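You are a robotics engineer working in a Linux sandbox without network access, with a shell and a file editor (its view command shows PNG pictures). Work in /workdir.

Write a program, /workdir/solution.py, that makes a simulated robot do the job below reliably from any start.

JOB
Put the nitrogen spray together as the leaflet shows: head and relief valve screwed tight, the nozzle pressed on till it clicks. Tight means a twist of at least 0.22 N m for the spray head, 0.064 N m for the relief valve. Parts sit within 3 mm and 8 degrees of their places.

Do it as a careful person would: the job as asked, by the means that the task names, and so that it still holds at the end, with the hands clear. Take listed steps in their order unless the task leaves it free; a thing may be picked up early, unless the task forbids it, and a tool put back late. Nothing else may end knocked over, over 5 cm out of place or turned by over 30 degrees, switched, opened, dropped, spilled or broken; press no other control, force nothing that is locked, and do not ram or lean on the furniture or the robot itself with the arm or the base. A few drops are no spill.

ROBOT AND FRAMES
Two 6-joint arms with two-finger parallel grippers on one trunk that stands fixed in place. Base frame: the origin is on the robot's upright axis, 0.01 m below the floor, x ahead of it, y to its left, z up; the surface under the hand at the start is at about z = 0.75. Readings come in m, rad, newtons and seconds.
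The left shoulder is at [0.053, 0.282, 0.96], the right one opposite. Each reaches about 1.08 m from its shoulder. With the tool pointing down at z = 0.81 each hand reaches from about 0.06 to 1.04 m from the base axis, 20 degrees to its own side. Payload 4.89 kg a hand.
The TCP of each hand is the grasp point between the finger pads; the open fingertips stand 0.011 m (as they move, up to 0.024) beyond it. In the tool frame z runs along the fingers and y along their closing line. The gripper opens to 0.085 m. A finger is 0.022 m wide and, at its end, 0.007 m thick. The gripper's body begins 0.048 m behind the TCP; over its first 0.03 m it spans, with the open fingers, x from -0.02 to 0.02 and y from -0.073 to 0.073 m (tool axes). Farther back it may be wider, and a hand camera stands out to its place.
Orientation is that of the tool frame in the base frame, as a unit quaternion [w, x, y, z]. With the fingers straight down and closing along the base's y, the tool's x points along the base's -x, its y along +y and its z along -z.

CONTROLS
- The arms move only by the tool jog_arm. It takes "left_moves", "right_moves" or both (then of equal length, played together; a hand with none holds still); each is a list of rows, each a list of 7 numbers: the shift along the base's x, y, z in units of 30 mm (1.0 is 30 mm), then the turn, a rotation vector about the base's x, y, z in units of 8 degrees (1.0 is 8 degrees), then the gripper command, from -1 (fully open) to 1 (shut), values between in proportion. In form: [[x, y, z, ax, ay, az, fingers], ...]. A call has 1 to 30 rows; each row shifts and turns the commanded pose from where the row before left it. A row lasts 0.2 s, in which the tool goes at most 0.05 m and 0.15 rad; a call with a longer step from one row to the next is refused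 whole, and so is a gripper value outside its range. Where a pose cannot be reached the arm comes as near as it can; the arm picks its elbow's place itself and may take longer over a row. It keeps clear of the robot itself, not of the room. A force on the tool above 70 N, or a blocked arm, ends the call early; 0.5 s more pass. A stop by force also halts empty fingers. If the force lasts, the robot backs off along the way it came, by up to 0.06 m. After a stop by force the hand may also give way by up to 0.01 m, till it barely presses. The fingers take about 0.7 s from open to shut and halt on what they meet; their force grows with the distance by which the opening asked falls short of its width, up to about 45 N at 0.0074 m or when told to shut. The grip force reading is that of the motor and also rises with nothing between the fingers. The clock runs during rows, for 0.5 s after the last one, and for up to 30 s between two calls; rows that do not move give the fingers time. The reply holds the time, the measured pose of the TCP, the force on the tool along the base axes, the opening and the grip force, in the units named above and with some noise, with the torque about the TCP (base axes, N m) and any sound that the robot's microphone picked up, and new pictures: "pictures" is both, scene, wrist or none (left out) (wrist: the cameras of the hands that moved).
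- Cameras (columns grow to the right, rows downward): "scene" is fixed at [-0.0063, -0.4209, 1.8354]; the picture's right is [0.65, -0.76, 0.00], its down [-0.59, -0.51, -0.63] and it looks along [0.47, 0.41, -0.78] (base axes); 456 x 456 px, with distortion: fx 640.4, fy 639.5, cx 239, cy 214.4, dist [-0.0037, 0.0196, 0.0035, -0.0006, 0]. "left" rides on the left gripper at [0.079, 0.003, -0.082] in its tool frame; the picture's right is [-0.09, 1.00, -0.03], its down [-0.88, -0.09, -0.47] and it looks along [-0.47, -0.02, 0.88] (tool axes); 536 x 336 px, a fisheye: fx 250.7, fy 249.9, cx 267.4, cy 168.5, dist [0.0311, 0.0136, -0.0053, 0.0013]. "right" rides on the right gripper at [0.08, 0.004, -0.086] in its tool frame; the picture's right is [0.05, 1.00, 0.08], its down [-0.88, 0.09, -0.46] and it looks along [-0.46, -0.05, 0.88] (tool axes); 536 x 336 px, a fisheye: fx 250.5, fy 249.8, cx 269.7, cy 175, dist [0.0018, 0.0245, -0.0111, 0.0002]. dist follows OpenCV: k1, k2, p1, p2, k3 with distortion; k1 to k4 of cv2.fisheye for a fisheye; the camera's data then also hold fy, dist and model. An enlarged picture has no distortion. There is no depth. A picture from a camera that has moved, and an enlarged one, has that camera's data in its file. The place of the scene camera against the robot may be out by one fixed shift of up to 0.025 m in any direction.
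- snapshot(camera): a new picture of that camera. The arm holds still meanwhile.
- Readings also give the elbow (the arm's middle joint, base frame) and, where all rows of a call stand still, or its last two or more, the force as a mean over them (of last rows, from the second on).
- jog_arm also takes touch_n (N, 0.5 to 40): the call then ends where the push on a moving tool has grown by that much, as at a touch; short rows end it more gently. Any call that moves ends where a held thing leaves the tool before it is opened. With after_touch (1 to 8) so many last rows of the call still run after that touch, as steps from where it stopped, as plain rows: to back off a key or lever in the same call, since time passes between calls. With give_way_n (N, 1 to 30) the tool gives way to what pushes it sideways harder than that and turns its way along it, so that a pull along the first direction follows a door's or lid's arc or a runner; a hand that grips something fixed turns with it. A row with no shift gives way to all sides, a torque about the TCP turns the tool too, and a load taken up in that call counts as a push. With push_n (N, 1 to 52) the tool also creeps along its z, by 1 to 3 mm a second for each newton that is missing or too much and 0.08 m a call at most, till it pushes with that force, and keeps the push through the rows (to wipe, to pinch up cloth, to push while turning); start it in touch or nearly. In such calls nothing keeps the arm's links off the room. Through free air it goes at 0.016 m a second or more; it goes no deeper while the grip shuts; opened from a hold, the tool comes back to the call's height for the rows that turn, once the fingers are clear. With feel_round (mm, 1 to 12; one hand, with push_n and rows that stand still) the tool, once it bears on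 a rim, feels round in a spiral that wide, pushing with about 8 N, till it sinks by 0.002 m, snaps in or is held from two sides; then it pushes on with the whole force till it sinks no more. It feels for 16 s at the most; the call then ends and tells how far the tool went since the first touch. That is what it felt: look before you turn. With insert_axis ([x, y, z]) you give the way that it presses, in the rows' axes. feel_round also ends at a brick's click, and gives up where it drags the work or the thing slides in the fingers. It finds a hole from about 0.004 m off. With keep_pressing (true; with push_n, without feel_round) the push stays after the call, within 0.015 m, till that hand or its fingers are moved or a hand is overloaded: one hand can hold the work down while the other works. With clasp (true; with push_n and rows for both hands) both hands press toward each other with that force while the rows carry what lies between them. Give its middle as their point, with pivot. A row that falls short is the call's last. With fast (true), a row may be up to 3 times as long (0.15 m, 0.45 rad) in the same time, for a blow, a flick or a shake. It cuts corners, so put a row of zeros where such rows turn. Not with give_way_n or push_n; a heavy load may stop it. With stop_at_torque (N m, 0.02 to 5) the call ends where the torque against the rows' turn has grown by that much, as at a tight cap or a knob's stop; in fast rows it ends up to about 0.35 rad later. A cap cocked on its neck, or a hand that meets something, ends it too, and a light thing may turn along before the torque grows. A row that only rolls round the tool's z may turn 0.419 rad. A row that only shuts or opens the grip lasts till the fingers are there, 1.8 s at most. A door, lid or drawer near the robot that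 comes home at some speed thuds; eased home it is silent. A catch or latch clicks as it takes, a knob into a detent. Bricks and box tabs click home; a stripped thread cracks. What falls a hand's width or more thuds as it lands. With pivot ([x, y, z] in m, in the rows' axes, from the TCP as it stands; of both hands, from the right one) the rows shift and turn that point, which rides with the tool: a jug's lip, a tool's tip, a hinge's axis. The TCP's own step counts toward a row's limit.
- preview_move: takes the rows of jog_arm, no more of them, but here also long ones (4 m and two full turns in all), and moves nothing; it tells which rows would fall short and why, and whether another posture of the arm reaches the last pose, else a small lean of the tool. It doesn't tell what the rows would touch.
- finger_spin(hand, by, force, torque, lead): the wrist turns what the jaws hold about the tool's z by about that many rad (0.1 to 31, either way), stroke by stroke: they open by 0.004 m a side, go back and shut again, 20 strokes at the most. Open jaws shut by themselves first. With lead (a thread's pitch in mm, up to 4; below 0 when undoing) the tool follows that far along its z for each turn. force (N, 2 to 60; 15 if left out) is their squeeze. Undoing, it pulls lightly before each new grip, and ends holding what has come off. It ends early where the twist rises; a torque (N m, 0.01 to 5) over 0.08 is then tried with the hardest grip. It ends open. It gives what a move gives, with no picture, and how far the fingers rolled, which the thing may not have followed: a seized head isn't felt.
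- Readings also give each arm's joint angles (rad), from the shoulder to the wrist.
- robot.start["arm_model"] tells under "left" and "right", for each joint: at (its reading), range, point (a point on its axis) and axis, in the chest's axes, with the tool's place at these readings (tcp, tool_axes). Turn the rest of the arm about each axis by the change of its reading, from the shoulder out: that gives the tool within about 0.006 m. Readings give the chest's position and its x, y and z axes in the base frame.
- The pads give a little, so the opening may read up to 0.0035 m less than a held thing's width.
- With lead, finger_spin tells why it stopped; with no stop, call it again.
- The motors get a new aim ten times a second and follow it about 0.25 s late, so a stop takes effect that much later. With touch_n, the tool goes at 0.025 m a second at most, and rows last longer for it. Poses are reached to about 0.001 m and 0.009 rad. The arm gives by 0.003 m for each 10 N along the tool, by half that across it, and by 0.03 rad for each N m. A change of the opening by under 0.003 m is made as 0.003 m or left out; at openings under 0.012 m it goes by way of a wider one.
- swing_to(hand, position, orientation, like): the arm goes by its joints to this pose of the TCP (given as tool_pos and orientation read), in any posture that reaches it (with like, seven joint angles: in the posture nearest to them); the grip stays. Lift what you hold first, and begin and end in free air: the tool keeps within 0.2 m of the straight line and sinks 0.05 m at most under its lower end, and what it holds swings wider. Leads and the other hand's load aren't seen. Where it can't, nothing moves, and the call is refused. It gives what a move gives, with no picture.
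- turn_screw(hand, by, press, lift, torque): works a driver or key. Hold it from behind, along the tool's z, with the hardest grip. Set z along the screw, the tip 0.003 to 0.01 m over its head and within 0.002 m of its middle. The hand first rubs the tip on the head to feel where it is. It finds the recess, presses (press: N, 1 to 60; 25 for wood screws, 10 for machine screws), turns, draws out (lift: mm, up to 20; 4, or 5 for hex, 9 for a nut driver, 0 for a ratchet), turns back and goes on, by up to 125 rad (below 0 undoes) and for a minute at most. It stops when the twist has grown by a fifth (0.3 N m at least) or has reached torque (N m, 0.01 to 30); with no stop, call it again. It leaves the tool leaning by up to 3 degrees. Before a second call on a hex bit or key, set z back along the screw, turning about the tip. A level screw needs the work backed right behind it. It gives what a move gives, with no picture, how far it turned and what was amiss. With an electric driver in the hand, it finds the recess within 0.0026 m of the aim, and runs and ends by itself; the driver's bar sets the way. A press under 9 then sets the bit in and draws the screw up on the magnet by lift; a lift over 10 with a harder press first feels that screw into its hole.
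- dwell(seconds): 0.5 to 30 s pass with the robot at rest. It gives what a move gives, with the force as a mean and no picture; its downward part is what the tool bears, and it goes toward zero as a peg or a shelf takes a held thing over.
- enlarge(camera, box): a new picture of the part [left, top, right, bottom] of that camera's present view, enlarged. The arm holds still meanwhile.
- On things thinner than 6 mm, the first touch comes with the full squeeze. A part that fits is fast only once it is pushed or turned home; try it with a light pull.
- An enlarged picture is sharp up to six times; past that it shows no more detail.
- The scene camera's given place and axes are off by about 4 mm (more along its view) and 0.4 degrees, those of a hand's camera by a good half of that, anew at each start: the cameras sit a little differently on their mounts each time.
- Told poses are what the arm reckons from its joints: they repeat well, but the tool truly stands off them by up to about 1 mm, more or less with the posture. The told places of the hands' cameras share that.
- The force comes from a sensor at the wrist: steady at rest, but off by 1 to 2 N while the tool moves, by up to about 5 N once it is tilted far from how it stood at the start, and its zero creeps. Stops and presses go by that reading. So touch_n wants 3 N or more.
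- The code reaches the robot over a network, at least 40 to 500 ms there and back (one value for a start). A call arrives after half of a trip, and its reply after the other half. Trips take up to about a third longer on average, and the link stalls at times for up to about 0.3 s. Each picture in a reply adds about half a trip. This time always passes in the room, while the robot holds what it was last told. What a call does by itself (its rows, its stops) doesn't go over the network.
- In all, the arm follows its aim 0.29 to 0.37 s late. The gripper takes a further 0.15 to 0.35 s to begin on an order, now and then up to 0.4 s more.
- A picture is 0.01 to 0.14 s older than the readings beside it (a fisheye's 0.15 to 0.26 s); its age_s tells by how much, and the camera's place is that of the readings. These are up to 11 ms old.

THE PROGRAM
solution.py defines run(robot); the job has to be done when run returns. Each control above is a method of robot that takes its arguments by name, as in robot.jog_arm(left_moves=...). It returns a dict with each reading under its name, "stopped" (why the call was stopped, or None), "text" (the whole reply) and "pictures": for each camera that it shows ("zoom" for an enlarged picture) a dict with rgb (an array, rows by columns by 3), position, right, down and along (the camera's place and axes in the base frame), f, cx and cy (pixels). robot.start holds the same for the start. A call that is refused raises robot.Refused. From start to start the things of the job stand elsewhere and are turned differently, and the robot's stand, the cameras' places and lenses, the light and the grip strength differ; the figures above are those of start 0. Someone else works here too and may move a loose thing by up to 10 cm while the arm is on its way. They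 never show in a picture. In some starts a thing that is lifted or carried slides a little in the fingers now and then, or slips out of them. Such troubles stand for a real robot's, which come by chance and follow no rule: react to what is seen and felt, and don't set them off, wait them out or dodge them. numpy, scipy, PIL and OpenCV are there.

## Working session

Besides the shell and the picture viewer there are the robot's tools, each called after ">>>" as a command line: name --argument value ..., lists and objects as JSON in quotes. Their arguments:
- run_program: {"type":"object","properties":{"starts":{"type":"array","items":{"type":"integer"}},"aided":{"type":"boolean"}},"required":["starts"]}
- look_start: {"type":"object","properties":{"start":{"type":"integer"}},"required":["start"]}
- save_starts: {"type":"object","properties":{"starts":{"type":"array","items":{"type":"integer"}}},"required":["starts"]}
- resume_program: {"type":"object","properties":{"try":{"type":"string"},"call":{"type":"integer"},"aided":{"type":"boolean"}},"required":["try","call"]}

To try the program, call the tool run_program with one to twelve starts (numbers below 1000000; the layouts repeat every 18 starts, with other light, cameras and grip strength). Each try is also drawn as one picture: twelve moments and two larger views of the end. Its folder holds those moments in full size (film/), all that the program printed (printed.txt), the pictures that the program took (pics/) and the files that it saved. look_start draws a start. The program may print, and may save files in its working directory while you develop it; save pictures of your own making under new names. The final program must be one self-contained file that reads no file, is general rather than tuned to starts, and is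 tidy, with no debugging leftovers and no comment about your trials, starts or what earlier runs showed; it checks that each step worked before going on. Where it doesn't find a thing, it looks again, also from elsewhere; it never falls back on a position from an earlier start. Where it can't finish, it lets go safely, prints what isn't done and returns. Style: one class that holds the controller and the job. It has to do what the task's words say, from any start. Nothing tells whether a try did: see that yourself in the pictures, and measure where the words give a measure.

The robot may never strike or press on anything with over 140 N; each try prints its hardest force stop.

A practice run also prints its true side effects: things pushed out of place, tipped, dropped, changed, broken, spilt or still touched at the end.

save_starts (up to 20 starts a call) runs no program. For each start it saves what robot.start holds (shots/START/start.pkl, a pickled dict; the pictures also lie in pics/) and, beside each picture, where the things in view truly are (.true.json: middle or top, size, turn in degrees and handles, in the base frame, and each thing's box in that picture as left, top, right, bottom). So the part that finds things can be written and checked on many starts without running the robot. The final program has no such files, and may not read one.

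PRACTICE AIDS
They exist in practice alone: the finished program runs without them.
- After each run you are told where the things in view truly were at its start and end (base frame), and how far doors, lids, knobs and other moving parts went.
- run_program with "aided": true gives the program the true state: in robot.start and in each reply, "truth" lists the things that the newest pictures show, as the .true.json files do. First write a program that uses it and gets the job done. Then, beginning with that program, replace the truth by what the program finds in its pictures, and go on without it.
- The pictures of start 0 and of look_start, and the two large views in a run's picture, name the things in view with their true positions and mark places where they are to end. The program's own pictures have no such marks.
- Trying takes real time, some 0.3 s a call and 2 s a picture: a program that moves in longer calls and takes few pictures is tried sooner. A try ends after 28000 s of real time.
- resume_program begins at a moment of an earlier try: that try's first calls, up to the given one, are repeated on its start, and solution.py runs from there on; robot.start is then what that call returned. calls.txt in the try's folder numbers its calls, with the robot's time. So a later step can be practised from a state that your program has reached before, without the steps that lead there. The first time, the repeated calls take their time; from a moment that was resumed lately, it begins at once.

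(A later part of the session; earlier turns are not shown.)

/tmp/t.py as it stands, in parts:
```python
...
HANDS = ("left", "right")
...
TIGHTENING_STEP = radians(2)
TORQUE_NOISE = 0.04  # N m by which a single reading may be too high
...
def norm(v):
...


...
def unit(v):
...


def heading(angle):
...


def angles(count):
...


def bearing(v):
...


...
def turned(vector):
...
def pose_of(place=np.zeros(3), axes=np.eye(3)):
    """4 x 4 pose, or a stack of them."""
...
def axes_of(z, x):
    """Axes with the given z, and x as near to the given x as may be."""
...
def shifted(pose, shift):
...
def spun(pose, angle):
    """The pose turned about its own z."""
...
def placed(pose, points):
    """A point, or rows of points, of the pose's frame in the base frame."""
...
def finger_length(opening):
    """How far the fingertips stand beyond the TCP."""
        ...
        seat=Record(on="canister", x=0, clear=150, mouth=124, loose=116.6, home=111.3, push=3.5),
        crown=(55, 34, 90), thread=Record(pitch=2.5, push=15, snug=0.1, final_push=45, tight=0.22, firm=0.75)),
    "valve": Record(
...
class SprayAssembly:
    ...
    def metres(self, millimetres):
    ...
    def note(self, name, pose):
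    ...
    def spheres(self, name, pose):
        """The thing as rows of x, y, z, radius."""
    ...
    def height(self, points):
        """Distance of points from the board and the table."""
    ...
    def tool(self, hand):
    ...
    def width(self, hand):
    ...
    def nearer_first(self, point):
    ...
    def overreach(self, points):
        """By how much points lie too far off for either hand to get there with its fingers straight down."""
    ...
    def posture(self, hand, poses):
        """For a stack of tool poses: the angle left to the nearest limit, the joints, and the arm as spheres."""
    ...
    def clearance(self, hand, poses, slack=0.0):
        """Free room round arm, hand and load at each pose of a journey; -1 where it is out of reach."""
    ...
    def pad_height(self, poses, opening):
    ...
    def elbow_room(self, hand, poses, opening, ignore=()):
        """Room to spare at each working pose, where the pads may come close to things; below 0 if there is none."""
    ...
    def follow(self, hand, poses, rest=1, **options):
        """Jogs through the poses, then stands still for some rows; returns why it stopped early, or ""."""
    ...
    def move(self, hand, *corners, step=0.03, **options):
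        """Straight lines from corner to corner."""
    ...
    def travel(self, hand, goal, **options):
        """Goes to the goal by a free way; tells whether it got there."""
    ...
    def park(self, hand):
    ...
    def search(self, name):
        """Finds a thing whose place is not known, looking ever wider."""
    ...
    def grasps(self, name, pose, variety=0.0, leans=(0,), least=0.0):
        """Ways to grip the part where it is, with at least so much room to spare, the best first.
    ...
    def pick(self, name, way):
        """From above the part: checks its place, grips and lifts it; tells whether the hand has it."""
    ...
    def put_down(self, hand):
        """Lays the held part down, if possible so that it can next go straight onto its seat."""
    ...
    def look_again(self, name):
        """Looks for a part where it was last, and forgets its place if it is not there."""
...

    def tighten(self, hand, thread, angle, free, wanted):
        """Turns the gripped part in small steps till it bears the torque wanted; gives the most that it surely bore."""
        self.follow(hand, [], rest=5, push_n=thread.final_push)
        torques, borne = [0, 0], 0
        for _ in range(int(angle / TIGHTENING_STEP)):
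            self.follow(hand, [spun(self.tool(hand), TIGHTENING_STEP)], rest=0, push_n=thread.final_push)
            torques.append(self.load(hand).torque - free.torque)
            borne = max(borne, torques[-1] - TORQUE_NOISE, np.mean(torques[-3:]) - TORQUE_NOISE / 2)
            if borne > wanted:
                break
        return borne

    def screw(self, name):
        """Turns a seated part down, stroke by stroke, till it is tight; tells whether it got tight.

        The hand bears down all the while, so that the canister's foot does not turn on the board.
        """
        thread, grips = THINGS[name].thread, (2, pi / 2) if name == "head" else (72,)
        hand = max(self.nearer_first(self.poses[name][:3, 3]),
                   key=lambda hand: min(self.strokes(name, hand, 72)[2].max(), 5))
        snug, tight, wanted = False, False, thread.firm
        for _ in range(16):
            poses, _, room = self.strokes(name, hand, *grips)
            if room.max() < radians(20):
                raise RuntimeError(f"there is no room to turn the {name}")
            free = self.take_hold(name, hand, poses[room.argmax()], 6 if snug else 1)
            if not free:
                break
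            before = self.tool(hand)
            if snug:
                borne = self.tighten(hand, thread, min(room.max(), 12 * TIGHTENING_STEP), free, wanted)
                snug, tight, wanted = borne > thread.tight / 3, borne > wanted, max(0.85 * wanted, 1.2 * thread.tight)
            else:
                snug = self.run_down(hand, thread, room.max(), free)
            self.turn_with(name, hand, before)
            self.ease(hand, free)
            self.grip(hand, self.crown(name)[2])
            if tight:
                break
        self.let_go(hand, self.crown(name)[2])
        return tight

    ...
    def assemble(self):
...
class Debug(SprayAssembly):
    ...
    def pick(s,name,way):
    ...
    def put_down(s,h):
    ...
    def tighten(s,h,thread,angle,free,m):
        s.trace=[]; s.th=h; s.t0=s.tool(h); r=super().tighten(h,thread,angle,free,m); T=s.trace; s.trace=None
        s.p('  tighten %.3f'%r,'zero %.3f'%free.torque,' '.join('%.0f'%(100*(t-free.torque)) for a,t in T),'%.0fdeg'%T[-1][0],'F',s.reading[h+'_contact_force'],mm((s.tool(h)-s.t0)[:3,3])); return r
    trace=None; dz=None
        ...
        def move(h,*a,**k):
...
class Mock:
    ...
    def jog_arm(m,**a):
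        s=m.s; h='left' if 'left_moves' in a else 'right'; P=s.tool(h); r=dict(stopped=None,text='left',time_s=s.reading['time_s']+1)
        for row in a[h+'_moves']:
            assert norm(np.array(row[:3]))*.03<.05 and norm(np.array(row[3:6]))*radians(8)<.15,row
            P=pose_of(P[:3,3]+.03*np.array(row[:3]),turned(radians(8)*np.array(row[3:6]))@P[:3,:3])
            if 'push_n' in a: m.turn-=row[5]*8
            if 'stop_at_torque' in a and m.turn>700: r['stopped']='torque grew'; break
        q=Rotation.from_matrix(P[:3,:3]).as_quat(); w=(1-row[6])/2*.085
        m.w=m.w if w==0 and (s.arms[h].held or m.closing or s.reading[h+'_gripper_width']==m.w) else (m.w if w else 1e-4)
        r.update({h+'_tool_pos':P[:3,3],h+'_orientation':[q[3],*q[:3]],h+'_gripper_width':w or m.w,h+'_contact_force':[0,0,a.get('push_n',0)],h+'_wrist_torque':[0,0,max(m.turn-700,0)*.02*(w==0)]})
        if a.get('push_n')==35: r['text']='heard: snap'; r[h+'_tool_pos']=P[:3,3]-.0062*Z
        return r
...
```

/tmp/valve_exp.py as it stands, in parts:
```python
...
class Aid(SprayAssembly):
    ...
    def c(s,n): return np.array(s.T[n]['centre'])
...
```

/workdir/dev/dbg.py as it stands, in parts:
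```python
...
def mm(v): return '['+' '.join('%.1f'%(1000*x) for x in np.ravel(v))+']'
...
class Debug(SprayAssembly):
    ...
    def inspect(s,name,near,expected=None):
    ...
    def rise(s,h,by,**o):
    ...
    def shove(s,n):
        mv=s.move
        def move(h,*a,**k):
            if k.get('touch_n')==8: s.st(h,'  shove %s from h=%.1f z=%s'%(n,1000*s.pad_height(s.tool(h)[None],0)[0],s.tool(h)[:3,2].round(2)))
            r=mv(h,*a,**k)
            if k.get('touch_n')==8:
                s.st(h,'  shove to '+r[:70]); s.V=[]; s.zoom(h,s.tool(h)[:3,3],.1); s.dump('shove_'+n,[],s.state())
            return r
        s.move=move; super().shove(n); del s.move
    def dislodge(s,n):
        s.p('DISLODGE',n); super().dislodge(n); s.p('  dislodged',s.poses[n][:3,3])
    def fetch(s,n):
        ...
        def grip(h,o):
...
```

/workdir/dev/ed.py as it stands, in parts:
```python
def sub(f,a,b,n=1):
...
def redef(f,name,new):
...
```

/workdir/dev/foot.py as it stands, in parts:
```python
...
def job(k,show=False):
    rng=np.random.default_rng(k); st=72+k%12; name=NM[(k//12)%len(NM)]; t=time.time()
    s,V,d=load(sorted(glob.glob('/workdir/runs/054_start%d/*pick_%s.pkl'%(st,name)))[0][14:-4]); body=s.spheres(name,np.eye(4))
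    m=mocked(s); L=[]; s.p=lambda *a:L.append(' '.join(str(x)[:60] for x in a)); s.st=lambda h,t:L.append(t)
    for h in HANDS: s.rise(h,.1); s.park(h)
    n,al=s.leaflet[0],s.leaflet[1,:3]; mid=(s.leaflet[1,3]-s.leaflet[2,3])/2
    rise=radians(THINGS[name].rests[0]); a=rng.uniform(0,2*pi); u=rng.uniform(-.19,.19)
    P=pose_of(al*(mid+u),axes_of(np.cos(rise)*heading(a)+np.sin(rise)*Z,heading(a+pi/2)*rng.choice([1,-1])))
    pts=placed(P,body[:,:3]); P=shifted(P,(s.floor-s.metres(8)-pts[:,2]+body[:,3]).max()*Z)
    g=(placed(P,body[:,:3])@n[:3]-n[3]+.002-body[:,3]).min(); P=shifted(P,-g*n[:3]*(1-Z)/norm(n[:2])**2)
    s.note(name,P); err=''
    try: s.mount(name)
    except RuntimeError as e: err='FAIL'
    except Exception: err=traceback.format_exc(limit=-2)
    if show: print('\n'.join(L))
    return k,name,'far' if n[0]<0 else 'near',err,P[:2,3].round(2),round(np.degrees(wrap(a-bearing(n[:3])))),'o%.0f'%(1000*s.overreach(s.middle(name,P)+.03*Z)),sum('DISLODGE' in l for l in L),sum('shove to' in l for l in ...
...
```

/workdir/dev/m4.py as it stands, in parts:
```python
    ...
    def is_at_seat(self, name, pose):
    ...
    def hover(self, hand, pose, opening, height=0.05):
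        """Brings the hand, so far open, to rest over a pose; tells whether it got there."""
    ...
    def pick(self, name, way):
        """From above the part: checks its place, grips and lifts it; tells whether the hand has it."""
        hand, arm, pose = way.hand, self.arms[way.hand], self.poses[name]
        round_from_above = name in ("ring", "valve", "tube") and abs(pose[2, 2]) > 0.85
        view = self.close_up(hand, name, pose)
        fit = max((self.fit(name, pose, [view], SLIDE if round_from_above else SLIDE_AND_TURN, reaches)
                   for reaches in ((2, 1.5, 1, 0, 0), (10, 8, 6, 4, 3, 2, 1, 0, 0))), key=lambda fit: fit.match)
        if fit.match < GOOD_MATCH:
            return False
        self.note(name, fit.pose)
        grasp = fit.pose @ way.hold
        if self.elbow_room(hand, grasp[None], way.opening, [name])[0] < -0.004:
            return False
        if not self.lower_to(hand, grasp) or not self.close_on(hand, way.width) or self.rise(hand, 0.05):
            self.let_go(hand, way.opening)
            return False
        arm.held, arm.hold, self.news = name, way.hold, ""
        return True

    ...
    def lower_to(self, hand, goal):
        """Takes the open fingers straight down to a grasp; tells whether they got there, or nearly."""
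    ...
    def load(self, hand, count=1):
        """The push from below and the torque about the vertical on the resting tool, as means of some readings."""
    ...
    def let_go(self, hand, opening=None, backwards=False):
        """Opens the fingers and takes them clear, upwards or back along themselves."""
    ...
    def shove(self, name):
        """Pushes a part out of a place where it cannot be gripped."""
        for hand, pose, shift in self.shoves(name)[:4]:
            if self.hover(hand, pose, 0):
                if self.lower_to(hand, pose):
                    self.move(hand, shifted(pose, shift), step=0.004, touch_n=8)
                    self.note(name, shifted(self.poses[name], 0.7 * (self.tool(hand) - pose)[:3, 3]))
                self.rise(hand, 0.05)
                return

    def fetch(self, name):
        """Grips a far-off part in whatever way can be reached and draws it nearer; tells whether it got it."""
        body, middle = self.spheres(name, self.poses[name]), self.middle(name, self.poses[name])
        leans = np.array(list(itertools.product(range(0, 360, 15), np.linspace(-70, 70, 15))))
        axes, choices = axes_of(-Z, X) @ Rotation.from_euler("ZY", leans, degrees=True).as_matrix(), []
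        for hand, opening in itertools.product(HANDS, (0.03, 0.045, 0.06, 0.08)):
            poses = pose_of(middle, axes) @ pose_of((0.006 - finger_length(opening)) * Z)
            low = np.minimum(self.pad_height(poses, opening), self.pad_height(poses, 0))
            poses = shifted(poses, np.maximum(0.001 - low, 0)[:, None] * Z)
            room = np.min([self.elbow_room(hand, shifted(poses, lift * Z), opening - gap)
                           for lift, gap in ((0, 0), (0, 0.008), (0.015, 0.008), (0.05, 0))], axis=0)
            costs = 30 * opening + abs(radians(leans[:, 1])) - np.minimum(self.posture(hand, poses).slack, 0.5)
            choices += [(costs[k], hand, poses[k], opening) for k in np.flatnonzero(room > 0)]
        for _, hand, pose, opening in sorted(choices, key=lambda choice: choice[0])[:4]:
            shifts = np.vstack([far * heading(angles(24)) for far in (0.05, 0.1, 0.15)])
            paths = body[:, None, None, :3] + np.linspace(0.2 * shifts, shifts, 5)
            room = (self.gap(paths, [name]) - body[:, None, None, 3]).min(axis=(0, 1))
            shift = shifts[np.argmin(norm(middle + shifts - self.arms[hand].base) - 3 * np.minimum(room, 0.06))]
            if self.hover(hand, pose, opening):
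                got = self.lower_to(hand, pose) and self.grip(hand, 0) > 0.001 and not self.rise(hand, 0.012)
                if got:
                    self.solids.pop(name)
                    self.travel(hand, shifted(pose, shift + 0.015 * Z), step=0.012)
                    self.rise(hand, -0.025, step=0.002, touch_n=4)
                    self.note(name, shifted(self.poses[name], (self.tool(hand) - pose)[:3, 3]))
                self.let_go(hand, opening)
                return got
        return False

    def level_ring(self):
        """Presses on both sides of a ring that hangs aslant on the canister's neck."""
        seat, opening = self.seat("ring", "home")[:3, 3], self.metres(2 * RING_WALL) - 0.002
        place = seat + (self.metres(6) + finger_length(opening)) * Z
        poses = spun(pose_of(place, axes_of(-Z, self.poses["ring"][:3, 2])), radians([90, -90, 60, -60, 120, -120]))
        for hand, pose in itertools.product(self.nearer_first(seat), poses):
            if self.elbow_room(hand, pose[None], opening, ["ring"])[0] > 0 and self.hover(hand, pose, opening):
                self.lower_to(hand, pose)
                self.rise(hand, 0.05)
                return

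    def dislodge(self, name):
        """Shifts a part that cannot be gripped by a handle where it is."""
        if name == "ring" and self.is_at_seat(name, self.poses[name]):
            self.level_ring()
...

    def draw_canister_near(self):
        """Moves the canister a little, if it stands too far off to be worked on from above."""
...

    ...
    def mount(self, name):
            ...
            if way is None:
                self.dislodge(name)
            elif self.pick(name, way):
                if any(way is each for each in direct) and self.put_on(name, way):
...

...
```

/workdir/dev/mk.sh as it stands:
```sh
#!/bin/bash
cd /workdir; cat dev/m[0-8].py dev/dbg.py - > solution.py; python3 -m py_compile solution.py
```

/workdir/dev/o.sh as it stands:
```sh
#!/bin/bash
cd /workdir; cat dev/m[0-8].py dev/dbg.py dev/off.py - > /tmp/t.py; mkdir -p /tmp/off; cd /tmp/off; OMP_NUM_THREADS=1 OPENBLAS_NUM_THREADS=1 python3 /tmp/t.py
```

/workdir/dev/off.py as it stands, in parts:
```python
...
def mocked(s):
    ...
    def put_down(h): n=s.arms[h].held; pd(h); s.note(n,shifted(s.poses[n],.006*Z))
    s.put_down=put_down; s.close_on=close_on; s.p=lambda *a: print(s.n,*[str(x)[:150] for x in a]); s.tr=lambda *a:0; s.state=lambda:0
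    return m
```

```bash
cd /workdir/dev; cat ed.py; mkdir -p bak5; cp m?.py bak5/; python3 - <<'E'
s=open('m4.py').read()
a=s.index("    def fetch(self, name):"); b=s.index("    def level_ring(self):")
s=s[:a]+'''    def pinches(self, name):
        """Hands, poses and openings with which the pads get round a part's middle in any way; the best first."""
        middle, choices = self.middle(name, self.poses[name]), []
        leans = list(itertools.product(range(0, 360, 15), range(-70, 71, 10)))
        tips = pose_of(middle, axes_of(-Z, X) @ Rotation.from_euler("ZY", leans, degrees=True).as_matrix())
        for hand, opening, aside in itertools.product(HANDS, (0.03, 0.045, 0.06, 0.08), np.linspace(-0.01, 0.01, 5)):
            poses = tips @ pose_of([aside, 0, 0.006 - finger_length(opening)])
            low = np.minimum(self.pad_height(poses, opening), self.pad_height(poses, 0))
            poses = shifted(poses, np.maximum(0.001 - low, 0)[:, None] * Z)
            for lift, gap in ((0, 0), (0, 0.008), (0.015, 0.008), (0.05, 0)):
                poses = poses[self.elbow_room(hand, shifted(poses, lift * Z), opening - gap) > 0]
            bite = finger_length(opening) - placed(inv(poses), middle)[:, 2]
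            costs = (30 * opening + 50 * abs(aside) - 150 * bite + norm(poses[:, :2, 2])
                     - np.minimum(self.posture(hand, poses).slack, 0.5) + self.random.uniform(0, 0.2, len(poses)))
            choices += [(cost, hand, pose, opening) for cost, pose in zip(costs, poses)]
        return [choice[1:] for choice in sorted(choices, key=lambda choice: choice[0])]

    def fetch(self, name):
        """Grips a part in whatever way can be reached and draws it into the open; tells whether it could try."""
        body, middle = self.spheres(name, self.poses[name]), self.middle(name, self.poses[name])
        shifts = np.vstack([far * heading(angles(24)) for far in (0.05, 0.1, 0.15)])
        paths = body[:, None, None, :3] + np.linspace(0.2 * shifts, shifts, 5)
        room = (self.gap(paths, [name]) - body[:, None, None, 3]).min(axis=0)
        merit = 5 * np.minimum(room.min(axis=0), 0.01) + 3 * np.minimum(room[-1], 0.06)
        for hand, pose, opening in self.pinches(name)[:4]:
            shift = shifts[np.argmin(norm(middle + shifts - self.arms[hand].base) - merit)]
            if self.hover(hand, pose, opening):
                if self.lower_to(hand, pose) and self.grip(hand, 0) > 0.001 and not self.rise(hand, 0.012):
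                    self.solids.pop(name)
                    self.travel(hand, shifted(pose, shift + 0.015 * Z), step=0.012)
                    self.rise(hand, -0.025, step=0.002, touch_n=4)
                    self.note(name, shifted(self.poses[name], (self.tool(hand) - pose)[:3, 3]))
                self.let_go(hand, opening)
                return True
        return False

'''+s[b:]
a=s.index("    def dislodge(self, name):"); b=s.index("    def draw_canister_near(self):")
s=s[:a]+'''    def dislodge(self, name, attempt):
        """Shifts a part that cannot be gripped by a handle where it is."""
        middle = self.middle(name, self.poses[name])
        far_off, at_leaflet = self.overreach(middle + 0.08 * Z) > -0.06, self.gap(middle, self.solids) < 0.025
        if name == "ring" and self.is_at_seat(name, self.poses[name]):
            self.level_ring()
            return
        means = (self.fetch, self.shove) if (far_off or at_leaflet) != (attempt % 3 == 2) else (self.shove, self.fetch)
        for shift in means:
            if shift(name):
                return

'''+s[b:]
s=s.replace('''"""Pushes a part out of a place where it cannot be gripped."""''','''"""Pushes a part out of a place where it cannot be gripped; tells whether it could try."""''')
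s=s.replace('''                self.rise(hand, 0.05)
                return

    def pinches''','''                self.rise(hand, 0.05)
                return True
        return False

    def pinches''')
s=s.replace("self.dislodge(name)\n","self.dislodge(name, attempt)\n")
open('m4.py','w').write(s)
d=open('dbg.py').read()
d=d.replace("s.move=move; super().shove(n); del s.move","s.move=move; r=super().shove(n); del s.move; return r")
d=d.replace("def dislodge(s,n):","def dislodge(s,n,a):").replace("super().dislodge(n)","super().dislodge(n,a)")
open('dbg.py','w').write(d)
o=open('off.py').read()
o=o.replace("    s.put_down=put_down;","""    fe=s.fetch
    def fetch(n):
        m.w=.012; m.closing=True; r=fe(n); m.closing=False
        if r:
            b=s.spheres(n,s.poses[n]); s.note(n,shifted(s.poses[n],(s.floor-s.height(b[:,:3]*(1-Z)+s.floor*Z)-b[:,2]+b[:,3]).max()*Z))
        return r
    s.fetch=fetch
    s.put_down=put_down;""")
open('off.py','w').write(o)
f=open('foot.py').read()
f=f.replace("    s.note(name,P); err=''","""    b=s.spheres(name,P); L0=s.leaflet; s.leaflet=np.array([[0,0,1,-9.]]); ok=(np.minimum(s.gap(b[:,:3],[name]),s.height(b[:,:3]))-b[:,3]).min()>-.001; s.leaflet=L0
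    if not ok: return k,name,'','',0,0,0,-1
    s.note(name,P); err=''""")
open('foot.py','w').write(f)
E
cat <<'E' | ./o.sh
for k in (47,49):
    s,V,d=load('054_start81/%d_'%k); s.close_views=lambda *a:V; s.dump=lambda *a,**k:''; s.p=print
    s.inspect('nozzle',d['near'],d['expected'])
    m=mocked(s)
    for h in HANDS: s.park(h)
    t=time.time(); C=s.pinches('nozzle'); print(len(C),time.time()-t)
    for h,p,o in C[:5]: print(h,o,p[:3,2].round(2),p[:3,1].round(2),mm(placed(inv(p),s.middle('nozzle',s.poses['nozzle']))),finger_length(o))
E
(cat foot.py; echo "NM=['nozzle','valve','tube','nozzle']; mc(range(96))") | timeout 540 ./o.sh | tail -50
```

```text
def sub(f,a,b,n=1):
    f='/workdir/dev/'+f+'.py'; s=open(f).read(); assert s.count(a)==n,(f,a,s.count(a)); open(f,'w').write(s.replace(a,b))
def redef(f,name,new):
    import re
    f='/workdir/dev/'+f+'.py'; s=open(f).read()
    m=re.search(r'^( *)def '+name+r'\(.*?(?=^\1(def |# -|@|[A-Z#])|\Z)',s,re.S|re.M); assert m,name
    tail=m.group(0)[len(m.group(0).rstrip('\n')):]
    open(f,'w').write(s[:m.start()]+(new.strip('\n')+tail if new else '')+s[m.end():])
 True m 0.85 alt 0.00 at [0.904 0.029 0.753] ax [ 0.21 -0.91 -0.36] err [0.0 0.0 0.2] tilt 111
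11 0.9688911437988281
left 0.03 [ 0.17  0.04 -0.98] [-0.26  0.97  0.  ] [-9.6 0.0 19.2] 0.023100000000000002
right 0.03 [ 0.17  0.04 -0.98] [-0.26  0.97  0.  ] [-9.6 0.0 19.2] 0.023100000000000002
left 0.045 [ 0.17  0.04 -0.98] [-0.26  0.97  0.  ] [-9.3 -0.0 19.2] 0.021400000000000002
right 0.045 [ 0.17  0.04 -0.98] [-0.26  0.97  0.  ] [-9.3 -0.0 19.2] 0.021400000000000002
right 0.03 [ 0.56  0.32 -0.77] [-0.5   0.87 -0.  ] [-3.3 0.0 25.1] 0.023100000000000002
 True m 0.84 alt 0.00 at [ 0.917 -0.018  0.753] ax [ 0.2  -0.91 -0.36] err [0.5 -0.5 0.8] tilt 111
32 0.8955261707305908
right 0.03 [ 0.17  0.04 -0.98] [-0.26  0.97  0.  ] [-9.6 0.0 19.3] 0.023100000000000002
right 0.03 [ 0.48  0.13 -0.87] [-0.26  0.97  0.  ] [-2.2 -0.0 22.0] 0.023100000000000002
right 0.03 [ 0.33  0.09 -0.94] [-0.26  0.97  0.  ] [-8.2 0.0 22.1] 0.023100000000000002
right 0.045 [ 0.17  0.04 -0.98] [-0.26  0.97  0.  ] [-9.3 0.0 19.2] 0.021400000000000002
right 0.03 [ 0.62  0.17 -0.77] [-0.26  0.97  0.  ] [-0.3 0.0 22.6] 0.023100000000000002
[(('nozzle', '', '', -1), 12), (('nozzle', 'far', '', 0), 12), (('nozzle', 'near', '', 0), 24), (('tube', '', '', -1), 15), (('tube', 'far', '', 0), 2), (('tube', 'near', '', 0), 7), (('valve', 'far', '', 0), 2), (('valve', 'far', '', 1), 3), (('valve', 'far', '', 2), 2), (('valve', 'far', 'FAIL', 2), 1), (('valve', 'near', '', 0), 7), (('valve', 'near', '', 1), 7), (('valve', 'near', '', 2), 2)]
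17 valve near  [0.56 0.24] -53 o-384 3 1 2 9
18 valve far  [0.87 0.04] -53 o-37 4 1 3 13
22 valve near  [0.58 0.06] 128 o-293 2 0 2 7
61 valve far  [0.8  0.08] -56 o-114 8 0 8 25
66 valve far FAIL [0.86 0.03] 135 o-21 4 1 3 19
```

```bash
cd /workdir/dev; (cat foot.py; echo "NM=['nozzle','valve','tube','nozzle']
for k in (61,66,17): print('==',job(k,True))") | timeout 540 ./o.sh | cut -c1-150 | grep -v "fetch grip" | head -90
```

```text
DISLODGE valve
no route left [0.6764 0.1918 0.7731] [ 0.0079 -0.0134]
  dislodged [0.7991 0.0812 0.7418]
 True m 0.90 alt 0.00 at [0.799 0.081 0.742] ax [-0.7   0.71  0.  ] err [275.8 52.
DISLODGE valve
no route left [0.6764 0.1918 0.7731] [ 0.0079 -0.0134]
  dislodged [0.7991 0.0812 0.7418]
 True m 0.90 alt 0.00 at [0.799 0.081 0.742] ax [-0.7   0.71  0.  ] err [275.8 52.
DISLODGE valve
no route left [0.6792 0.1925 0.7746] [ 0.0091 -0.0133]
  dislodged [0.7991 0.0812 0.7418]
 True m 0.90 alt 0.00 at [0.799 0.081 0.742] ax [-0.7   0.71  0.  ] err [275.8 52.
DISLODGE valve
no route left [0.6764 0.1918 0.7731] [ 0.0079 -0.0134]
  dislodged [0.7991 0.0812 0.7418]
 True m 0.90 alt 0.00 at [0.799 0.081 0.742] ax [-0.7   0.71  0.  ] err [275.8 52.
DISLODGE valve
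no route left [0.6764 0.1918 0.7731] [ 0.0079 -0.0134]
  dislodged [0.7991 0.0812 0.7418]
 True m 0.90 alt 0.00 at [0.799 0.081 0.742] ax [-0.7   0.71  0.  ] err [275.8 52.
DISLODGE valve
no route left [0.6792 0.1925 0.7746] [ 0.0091 -0.0133]
  dislodged [0.7991 0.0812 0.7418]
 True m 0.90 alt 0.00 at [0.799 0.081 0.742] ax [-0.7   0.71  0.  ] err [275.8 52.
DISLODGE valve
no route left [0.6764 0.1918 0.7731] [ 0.0079 -0.0134]
  dislodged [0.7991 0.0812 0.7418]
 True m 0.90 alt 0.00 at [0.799 0.081 0.742] ax [-0.7   0.71  0.  ] err [275.8 52.
DISLODGE valve
  dislodged [ 0.7241 -0.0487  0.7494]
 True m 0.90 alt 0.00 at [ 0.724 -0.049  0.749] ax [-0.7   0.71  0.  ] err [200.8 
 True left tilt 12 cam -1.0 open 35 m 0.90 moved [0.0 0.0 0.0] w 0.017026762896657027 0.1
 None can [] [0.0 0.0] None part [0.9] [0.0 0.0 -0.0] 0.0deg
 None can [] [0.0 0.0] None part [0.9] [-0.0 0.0 0.0] 0.0deg
  no touch valve [0.0 0.0 -3.9]
 True m 0.90 alt 0.00 at [0.614 0.021 0.891] ax [-0. -0.  1.] err [98.0 -14.9 159.
MOUNTED valve [0.0 0.0 0.0] cpu 11
== (61, 'valve', 'far', '', array([0.8 , 0.08]), -56, 'o-114', 8, 0, 8, 11)
DISLODGE valve
no route left [0.7675 0.074  0.7866] [ 0.0089 -0.0073]
  dislodged [0.8551 0.0311 0.7551]
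 True m 0.90 alt 0.00 at [0.855 0.031 0.755] ax [ 0.89 -0.46  0.  ] err [157.2 79.
DISLODGE valve
no route left [0.7675 0.074  0.7866] [ 0.0089 -0.0073]
  dislodged [0.8551 0.0311 0.7551]
 True m 0.90 alt 0.00 at [0.855 0.031 0.755] ax [ 0.89 -0.46  0.  ] err [157.2 79.
DISLODGE valve
  shove valve from h=2.5 z=[ 0.3   0.08 -0.95]
  shove to 
  dislodged [ 0.8649 -0.0054  0.7551]
 True m 0.90 alt 0.00 at [ 0.865 -0.005  0.755] ax [ 0.89 -0.46  0.  ] err [167.0 
DISLODGE valve
  dislodged [ 0.735  -0.0804  0.7626]
 True m 0.90 alt 0.00 at [ 0.735 -0.08   0.763] ax [ 0.89 -0.46  0.  ] err [37.1 -
 True right tilt 35 cam -0.8 open 35 m 0.90 moved [0.0 0.0 0.0] w 0.016749719532305227 0.0
 None can [] [0.0 0.0] None part [0.9] [-0.0 0.0 0.0] 0.0deg
put down valve [0.7107 0.0122 0.9178]
 True m 0.90 alt 0.00 at [0.711 0.012 0.924] ax [0. 0. 1.] err [3.7 65.2 172.0] ti
 True right tilt 90 cam -0.0 open 35 m 0.90 moved [0.0 0.0 0.0] w 0.016749719532305227 0.0
 None can [] [0.0 0.0] None part [0.9] [0.0 -0.0 0.0] 0.0deg
put down valve [0.7107 0.0122 0.9178]
 True m 0.90 alt 0.00 at [0.711 0.012 0.924] ax [0. 0. 1.] err [3.7 65.2 172.0] ti
 True right tilt 90 cam -0.0 open 35 m 0.90 moved [0.0 0.0 0.0] w 0.016749719532305227 0.0
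 None can [] [0.0 0.0] None part [0.9] [0.0 -0.0 0.0] 0.0deg
put down valve [0.7107 0.0122 0.9178]
 True m 0.90 alt 0.00 at [0.711 0.012 0.924] ax [0. 0. 1.] err [3.7 65.2 172.0] ti
 True right tilt 90 cam -0.0 open 35 m 0.90 moved [0.0 0.0 0.0] w 0.016749719532305227 0.0
 None can [] [0.0 0.0] None part [0.9] [0.0 0.0 0.0] 0.0deg
put down valve [0.7107 0.0122 0.9178]
 True m 0.90 alt 0.00 at [0.711 0.012 0.924] ax [0. 0. 1.] err [3.7 65.2 172.0] ti
 True right tilt 90 cam -0.0 open 35 m 0.90 moved [0.0 0.0 0.0] w 0.016749719532305227 0.0
 None can [] [0.0 0.0] None part [0.9] [0.0 0.0 0.0] 0.0deg
put down valve [0.7107 0.0122 0.9178]
 True m 0.90 alt 0.00 at [0.711 0.012 0.924] ax [0. 0. 1.] err [3.7 65.2 172.0] ti
 True right tilt 90 cam -0.0 open 35 m 0.90 moved [0.0 0.0 0.0] w 0.016749719532305227 0.0
 None can [] [0.0 0.0] None part [0.9] [-0.0 0.0 0.0] 0.0deg
put down valve [0.7107 0.0122 0.9178]
 True m 0.90 alt 0.00 at [0.711 0.012 0.924] ax [0. 0. 1.] err [3.7 65.2 172.0] ti
 True right tilt 90 cam -0.0 open 35 m 0.90 moved [0.0 0.0 0.0] w 0.016749719532305227 0.0
 None can [] [0.0 0.0] None part [0.9] [0.0 -0.0 0.0] 0.0deg
put down valve [0.7107 0.0122 0.9178]
 True m 0.90 alt 0.00 at [0.711 0.012 0.924] ax [0. 0. 1.] err [3.7 65.2 172.0] ti
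 True right tilt 90 cam -0.0 open 35 m 0.90 moved [0.0 0.0 0.0] w 0.016749719532305227 0.0
 None can [] [0.0 0.0] None part [0.9] [0.0 0.0 0.0] 0.0deg
put down valve [0.7107 0.0122 0.9178]
 True m 0.90 alt 0.00 at [0.711 0.012 0.924] ax [0. 0. 1.] err [3.7 65.2 172.0] ti
== (66, 'valve', 'far', 'FAIL', array([0.86, 0.03]), 135, 'o-21', 4, 1, 3, 9)
DISLODGE valve
no route right [0.6462 0.0968 0.7815] [ 0.0083 -0.0109]
  dislodged [0.5555 0.235  0.7504]
```

```bash
cd /workdir/dev; python3 - <<'E'
from ed import *
redef('m4','fetch','''
    def fetch(self, name):
        """Grips a part in whatever way can be reached and brings it into the open; tells whether it could try."""
        shifts = np.vstack([far * heading(angles(24)) for far in (0.05, 0.1, 0.15)]) + 0.022 * Z
        body, places = self.spheres(name, self.poses[name]), self.middle(name, self.poses[name]) + shifts
        room = (self.gap(body[:, :3] + shifts[:, None], [name]) - body[:, 3]).min(axis=1)
        for hand, pose, opening in self.pinches(name)[:4]:
            if not self.hover(hand, pose, opening):
                continue
            if self.lower_to(hand, pose) and self.grip(hand, 0) > 0.001 and not self.rise(hand, 0.022):
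                self.solids.pop(name)
                goals = shifted(pose, shifts)
                costs = (norm(places - self.arms[hand].base) - 3 * np.minimum(room, 0.06)
                         + (self.clearance(hand, goals) < 0.008))
                for goal in goals[np.argsort(costs)[:4]]:
                    if self.travel(hand, goal, step=0.012):
                        break
                self.rise(hand, -0.035, step=0.002, touch_n=4)
                self.note(name, shifted(self.poses[name], (self.tool(hand) - pose)[:3, 3]))
            self.let_go(hand, opening)
            return True
        return False
''')
sub('off',"m.w=m.w if w==0 and (s.arms[h].held or","m.w=m.w if w==0 and (any(a.held for a in s.arms.values()) or")
E
(cat foot.py; echo "NM=['valve','nozzle','valve','tube','valve']; mc(range(120))") | timeout 570 ./o.sh | tail -50
```

```text
[(('nozzle', '', '', -1), 6), (('nozzle', 'far', '', 0), 4), (('nozzle', 'far', '', 1), 1), (('nozzle', 'near', '', 0), 13), (('tube', '', '', -1), 15), (('tube', 'far', '', 0), 5), (('tube', 'near', '', 0), 4), (('valve', 'far', '', 0), 5), (('valve', 'far', '', 1), 19), (('valve', 'near', '', 0), 24), (('valve', 'near', '', 1), 24)]
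```

```bash
cd /workdir/dev; python3 - <<'E'
from ed import *
redef('m5','tighten','''
    def tighten(self, hand, thread, angle, free, wanted):
        """Turns the gripped part in small steps; tells whether it resisted at all, and whether it is tight.

        It is tight once it surely bears the torque wanted, or well over the least while the canister's foot slips.
        """
        self.follow(hand, [], rest=5, push_n=thread.final_push)
        torques, borne = [0, 0], 0
        for _ in range(int(angle / TIGHTENING_STEP)):
            self.follow(hand, [spun(self.tool(hand), TIGHTENING_STEP)], rest=0, push_n=thread.final_push)
            torques.append(self.load(hand).torque - free.torque)
            borne = max(borne, torques[-1] - TORQUE_NOISE, np.mean(torques[-3:]) - TORQUE_NOISE / 2)
            if borne > wanted or min(torques[-7:]) > 2 * thread.tight:
                return True, True
        return borne > thread.tight / 3, False
''')
sub('m5','''                borne = self.tighten(hand, thread, min(room.max(), 12 * TIGHTENING_STEP), free, wanted)
                snug, tight, wanted = borne > thread.tight / 3, borne > wanted, max(0.85 * wanted, 1.2 * thread.tight)
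''','''                snug, tight = self.tighten(hand, thread, min(room.max(), 12 * TIGHTENING_STEP), free, wanted)
                wanted = max(0.85 * wanted, 1.2 * thread.tight)
''')
sub('m0',"final_push=45, tight=0.22, firm=0.75","final_push=50, tight=0.22, firm=0.9")
sub('dbg',"s.p('  tighten %.3f'%r,","s.p('  tighten',r,")
E
cat > t16.py <<'E'

class Foot(Debug):
    def plant(s,name,u):
        C=[c for c in s.pinches(name) if c[1][2,2]<-.95 and abs(c[1][:3,1]@s.poses[name][:3,2])<.3 and abs(placed(inv(c[1]),s.middle(name,s.poses[name]))[0])<.003]
        for hand,pose,opening in C[:4]:
            if s.hover(hand,pose,opening): break
        else: return False
        if not (s.lower_to(hand,pose) and s.grip(hand,0)>.001 and not s.rise(hand,.03)): s.let_go(hand,opening); s.look_again(name); return False
        hold=inv(pose)@s.poses[name]; s.solids.pop(name)
        n,al=s.leaflet[0],s.leaflet[1,:3]; mid=(s.leaflet[1,3]-s.leaflet[2,3])/2; nh=unit(n[:3]*(1-Z)); z=pose[2,3]-s.pad_height(pose[None],0)[0]-s.floor+s.height(pose[:3,3]*(1-Z)+s.floor*Z)
        G=[]
        for uu in np.linspace(-.13,.13,7):
          for a in radians([u,u+180,-u,180-u]):
            p=al*(mid+uu)+(s.floor-.008)*Z; p=p-(p@n[:3]-n[3])*nh/norm(n[:2])
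            P=pose_of(p+np.arange(0,.03,.002)[:,None]*nh+(z+.003)*Z,turned(np.cross(nh,Z)*-.2)@axes_of(-Z,heading(bearing(nh)+a)))
            ok=np.min([s.elbow_room(hand,shifted(P,l*Z),s.width(hand)+.005) for l in (0,.05)],0)>0
            if ok.any(): G.append((ok.argmax()+s.random.uniform(0,3),P[ok.argmax()]))
        done=False
        for _,g in sorted(G,key=lambda g:g[0])[:5]:
            if s.travel(hand,shifted(g,.05*Z)): s.move(hand,g,step=.004,touch_n=3); done=True; break
        if not done: s.rise(hand,-.03,step=.003,touch_n=4)
        s.note(name,s.tool(hand)@hold); s.let_go(hand,s.width(hand)+.006); s.look_again(name); return done
    def fit_part(s,n):
        if n!='ring': return
        s.random=np.random.default_rng(int(s.scale*1e6))
        for name,u,force in (('valve',45,False),('nozzle',70,True),('valve',20,True),('nozzle',30,False)):
            if name not in s.solids: s.search(name)
            s.p('PLANT',name,s.plant(name,u),'gap',mm(s.gap(s.middle(name,s.poses[name]),s.solids)))
            for attempt in range(4):
                if name not in s.solids: s.search(name)
                ways=s.grasps(name,s.poses[name])
                if len(ways)<4: ways=s.grasps(name,s.poses[name],0,range(-40,41,10),-.003)
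                s.p('  WAYS',len(ways))
                if attempt and len(ways)>=4: s.p('FREE',name); break
                way=None if force and not attempt else next((w for w in ways[:4] if s.hover(w.hand,s.poses[name]@w.hold,w.opening)),None)
                if way is None: s.dislodge(name,attempt)
                elif s.pick(name,way): s.put_down(way.hand)
                s.look_again(name)
def run(robot):
    s=Foot(robot)
    s.assemble()
    s.p('END cpu %.0f'%time.process_time())
E
(sed '/^def run/,$d' t16.py; cat <<'E'
Debug=Foot
for st in (72,74,81):
    s,V,d=load(sorted(glob.glob('/workdir/runs/054_start%d/*pick_ring.pkl'%st))[0][14:-4]); m=mocked(s); pl=s.plant
    def plant(n,u):
        m.w=.017; m.closing=True; r=pl(n,u); m.closing=False; return r
    s.plant=plant; s.st=lambda *a:0
    for h in HANDS: s.rise(h,.1); s.park(h)
    s.fit_part('ring')
E
) | timeout 500 ./o.sh 2>&1 | cut -c1-130 | grep -v " True m 0.90" | tail -70
```

```text
33   WAYS 68
33 DISLODGE nozzle
39   dislodged [ 0.5284 -0.188   0.7645]
39   WAYS 75
39 FREE nozzle
49 PLANT valve True gap [15.9]
49   WAYS 6
49 DISLODGE valve
60   dislodged [ 0.6672 -0.0857  0.7693]
60   WAYS 23
60 FREE valve
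69 PLANT nozzle False gap [220.6]
69   WAYS 75
77  True left tilt 24 cam -0.9 open 30 m 0.90 moved [0.0 0.0 0.0] w 0.012459225298281518 0.0
79   no touch nozzle [-131.1 58.0 -51.8]
81 put down nozzle [ 0.5908 -0.0698  0.7583]
81   WAYS 68
81 FREE nozzle
13 PLANT valve False gap [196.1]
13   WAYS 22
19  True left tilt 35 cam -0.8 open 35 m 0.90 moved [0.0 0.0 0.0] w 0.016764153369950685 0.1
22   no touch valve [143.0 8.6 -43.4]
24 put down valve [0.7585 0.1738 0.7567]
24   WAYS 17
24 FREE valve
33 PLANT nozzle False gap [270.6]
33   WAYS 20
33 DISLODGE nozzle
39   dislodged [0.8797 0.2255 0.7527]
39   WAYS 22
39 FREE nozzle
48 PLANT valve False gap [187.0]
48   WAYS 17
48 DISLODGE valve
54   dislodged [0.7912 0.1549 0.7627]
54   WAYS 18
54 FREE valve
63 PLANT nozzle False gap [277.3]
63   WAYS 22
69  True left tilt 35 cam -0.8 open 30 m 0.90 moved [0.0 0.0 0.0] w 0.011734907358965478 0.1
71   no touch nozzle [45.0 4.4 -48.8]
73 put down nozzle [0.6939 0.1729 0.7542]
73   WAYS 40
73 FREE nozzle
13 PLANT valve False gap [267.0]
13   WAYS 34
19  True left tilt -40 cam -0.8 open 35 m 0.90 moved [0.0 0.0 0.0] w 0.01712205581805272 0.1
21   no touch valve [-193.5 -56.2 -52.7]
23 put down valve [ 0.5585 -0.0059  0.743 ]
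23   WAYS 47
23 FREE valve
33 PLANT nozzle False gap [243.8]
33   WAYS 48
33 DISLODGE nozzle
39   dislodged [ 0.6236 -0.1601  0.7548]
39   WAYS 58
39 FREE nozzle
49 PLANT valve False gap [301.2]
49   WAYS 47
49 DISLODGE valve
55   dislodged [ 0.5683 -0.0425  0.749 ]
55   WAYS 42
55 FREE valve
64 PLANT nozzle False gap [278.5]
64   WAYS 58
71  True right tilt 48 cam -0.7 open 30 m 0.90 moved [0.0 0.0 0.0] w 0.011985439072636902 0.1
73   no touch nozzle [-139.0 -147.3 -52.3]
75 put down nozzle [ 0.6459 -0.1066  0.7465]
75   WAYS 68
75 FREE nozzle
```

```bash
cd /workdir/dev; python3 - <<'E'
from ed import *
sub('t16',"            ok=np.min(","            P=shifted(P,(.002-s.pad_height(P,s.width(hand)+.005))[:,None]*Z)\n            ok=np.min(")
sub('m4','''        for hand, pose, opening in self.pinches(name)[:4]:
''','''        costs = np.maximum(self.overreach(places + 0.06 * Z), -0.12) - np.minimum(room, 0.06) + 0.1 * norm(shifts)
        for hand, pose, opening in self.pinches(name)[:4]:
''')
sub('m4','''                costs = (norm(places - self.arms[hand].base) - 3 * np.minimum(room, 0.06)
                         + (self.clearance(hand, goals) < 0.008))
                for goal in goals[np.argsort(costs)[:4]]:
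''','''                for goal in goals[np.argsort(costs + (self.clearance(hand, goals) < 0.008))[:4]]:
''')
E
(sed '/^def run/,$d' t16.py; cat <<'E'
Debug=Foot
for st in (72,74,81,83):
    s,V,d=load(sorted(glob.glob('/workdir/runs/054_start%d/*pick_ring.pkl'%st))[0][14:-4]); m=mocked(s); pl=s.plant
    def plant(n,u):
        m.w=.017; m.closing=True; r=pl(n,u); m.closing=False; return r
    s.plant=plant; s.st=lambda *a:0
    for h in HANDS: s.rise(h,.1); s.park(h)
    s.fit_part('ring')
E
) | timeout 500 ./o.sh 2>&1 | cut -c1-130 | grep "PLANT\|WAYS\|dislodged\|Error\|no route" | awk '{$1="";printf "%s;",$0} /PLANT/{print ""}' | tail -40; ./mk.sh < t16.py
```

```text
 PLANT valve True gap [18.9];
 WAYS 80; WAYS 34; PLANT nozzle True gap [18.0];
 WAYS 12; dislodged [0.7577 0.2533 0.7637]; WAYS 23; PLANT valve True gap [16.8];
 WAYS 47; dislodged [ 0.7239 -0.0489 0.7655]; WAYS 30; PLANT nozzle True gap [16.2];
 WAYS 30; WAYS 24; PLANT valve True gap [19.2];
 WAYS 8; WAYS 14; PLANT nozzle True gap [17.8];
 WAYS 82; dislodged [ 0.6041 -0.0123 0.7602]; WAYS 36; PLANT valve True gap [17.0];
 WAYS 4; dislodged [0.5896 0.2363 0.7647]; WAYS 27; PLANT nozzle True gap [16.0];
 WAYS 32; WAYS 28; PLANT valve True gap [19.1];
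 WAYS 23; WAYS 8; PLANT nozzle True gap [18.3];
 WAYS 6; dislodged [0.7328 0.3177 0.7474]; WAYS 22; PLANT valve False gap [145.7];
 WAYS 8; dislodged [0.7064 0.0619 0.7566]; WAYS 12; PLANT nozzle True gap [16.2];
 WAYS 6; WAYS 72; PLANT valve True gap [18.3];
 WAYS 48; WAYS 28; PLANT nozzle True gap [18.2];
 WAYS 6; dislodged [0.5722 0.025 0.7523]; WAYS 30; PLANT valve True gap [16.7];
 WAYS 26; dislodged [0.6294 0.1485 0.7475]; WAYS 30; PLANT nozzle True gap [18.7];
 WAYS 40; WAYS 28;
```

```bash
cd /workdir/dev; python3 - <<'E'
from ed import *
sub('t16',"s.look_again(name); return done\n","""s.look_again(name)
        if done and name in s.solids:
            m=s.middle(name,s.poses[name]); r=s.metres(9.2 if name=='valve' else 6.3); by=(m@n[:3]-n[3]+.002-r)/norm(n[:2])
            C=[]
            for sg in (1,-1):
                P=pose_of(m+.035*nh,turned(np.cross(nh,Z)*-.15)@axes_of(-Z,sg*al))@pose_of(-finger_length(0)*Z); sh=-(.035-r-.008+by-.002)*nh
                P=shifted(P,(.0025-min(s.pad_height(P[None],0)[0],s.pad_height(shifted(P,sh)[None],0)[0]))*Z)
                for h in s.nearer_first(m):
                    if s.elbow_room(h,shifted(P,np.array([0*Z,.05*Z,sh,sh+.05*Z])),0,[name]).min()>0: C.append((h,P,sh))
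            s.shoves=lambda n:C; s.p('  PUSH',len(C),s.shove(name)); del s.shoves
            s.note(name,shifted(s.poses[name],m-by*nh-s.middle(name,s.poses[name]))); s.look_again(name)
        return done
""")
E
(sed '/^def run/,$d' t16.py; cat <<'E'
Debug=Foot
for st in (72,74,81,83):
    s,V,d=load(sorted(glob.glob('/workdir/runs/054_start%d/*pick_ring.pkl'%st))[0][14:-4]); m=mocked(s); pl=s.plant
    def plant(n,u):
        m.w=.017; m.closing=True; r=pl(n,u); m.closing=False; return r
    s.plant=plant; s.st=lambda *a:0
    for h in HANDS: s.rise(h,.1); s.park(h)
    s.fit_part('ring')
E
) | timeout 500 ./o.sh 2>&1 | cut -c1-130 | grep "PUSH\|PLANT\|WAYS\|dislodged\|Error\|no route" | awk '{$1="";printf "%s;",$0} /PLANT/{print ""}' | tail -40; ./mk.sh < t16.py
```

```text
 PUSH 4 True; PLANT valve True gap [7.1];
 WAYS 6; WAYS 37; PUSH 0 False; PLANT nozzle True gap [4.2];
 WAYS 0; dislodged [ 0.7007 -0.0681 0.7642]; WAYS 40; PUSH 0 False; PLANT valve True gap [7.1];
 WAYS 0; dislodged [0.7405 0.2303 0.7652]; WAYS 13; PUSH 0 False; PLANT nozzle True gap [4.2];
 WAYS 0; dislodged [0.7443 0.0823 0.7631]; WAYS 34; PUSH 4 True; PLANT valve True gap [6.6];
 WAYS 8; WAYS 14; PUSH 4 True; PLANT nozzle True gap [3.9];
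 WAYS 0; dislodged [ 0.5738 -0.126 0.7703]; WAYS 39; PUSH 0 False; PLANT valve True gap [6.6];
 WAYS 3; dislodged [0.5823 0.0337 0.7572]; WAYS 3; WAYS 23; PUSH 4 True; PLANT nozzle True gap [3.9];
 WAYS 3; WAYS 16; PUSH 0 False; PLANT valve True gap [6.8];
 WAYS 0; dislodged [0.7693 0.2195 0.7557]; WAYS 10; PUSH 2 True; PLANT nozzle True gap [4.0];
 WAYS 0; dislodged [0.8101 0.1759 0.7494]; WAYS 34; PUSH 0 False; PLANT valve True gap [6.8];
 WAYS 2; dislodged [0.7687 0.2703 0.7573]; WAYS 18; PUSH 2 True; PLANT nozzle True gap [4.0];
 WAYS 11; WAYS 62; PUSH 4 True; PLANT valve True gap [7.2];
 WAYS 10; WAYS 20; PUSH 0 False; PLANT nozzle True gap [4.3];
 WAYS 0; dislodged [ 0.531 -0.1053 0.7431]; WAYS 0; dislodged [ 0.531 -0.1053 0.7431]; WAYS 0; dislodged [ 0.531 -0.1053 0.7431]; WAYS 0; dislodged [ 0.531 -0.1053 0.7431]; PUSH 0 False; PLANT valve True gap [7.2];
 WAYS 0; dislodged [ 0.5185 -0.2067 0.7455]; WAYS 0; dislodged [ 0.5185 -0.2067 0.7455]; WAYS 0; dislodged [ 0.5185 -0.2067 0.7455]; WAYS 0; dislodged [ 0.5185 -0.2067 0.7455]; PLANT nozzle False gap [4.3];
 WAYS 0; dislodged [ 0.531 -0.1053 0.7431]; WAYS 0; dislodged [ 0.531 -0.1053 0.7431]; WAYS 0; dislodged [ 0.531 -0.1053 0.7431]; WAYS 0; dislodged [ 0.531 -0.1053 0.7431];
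```

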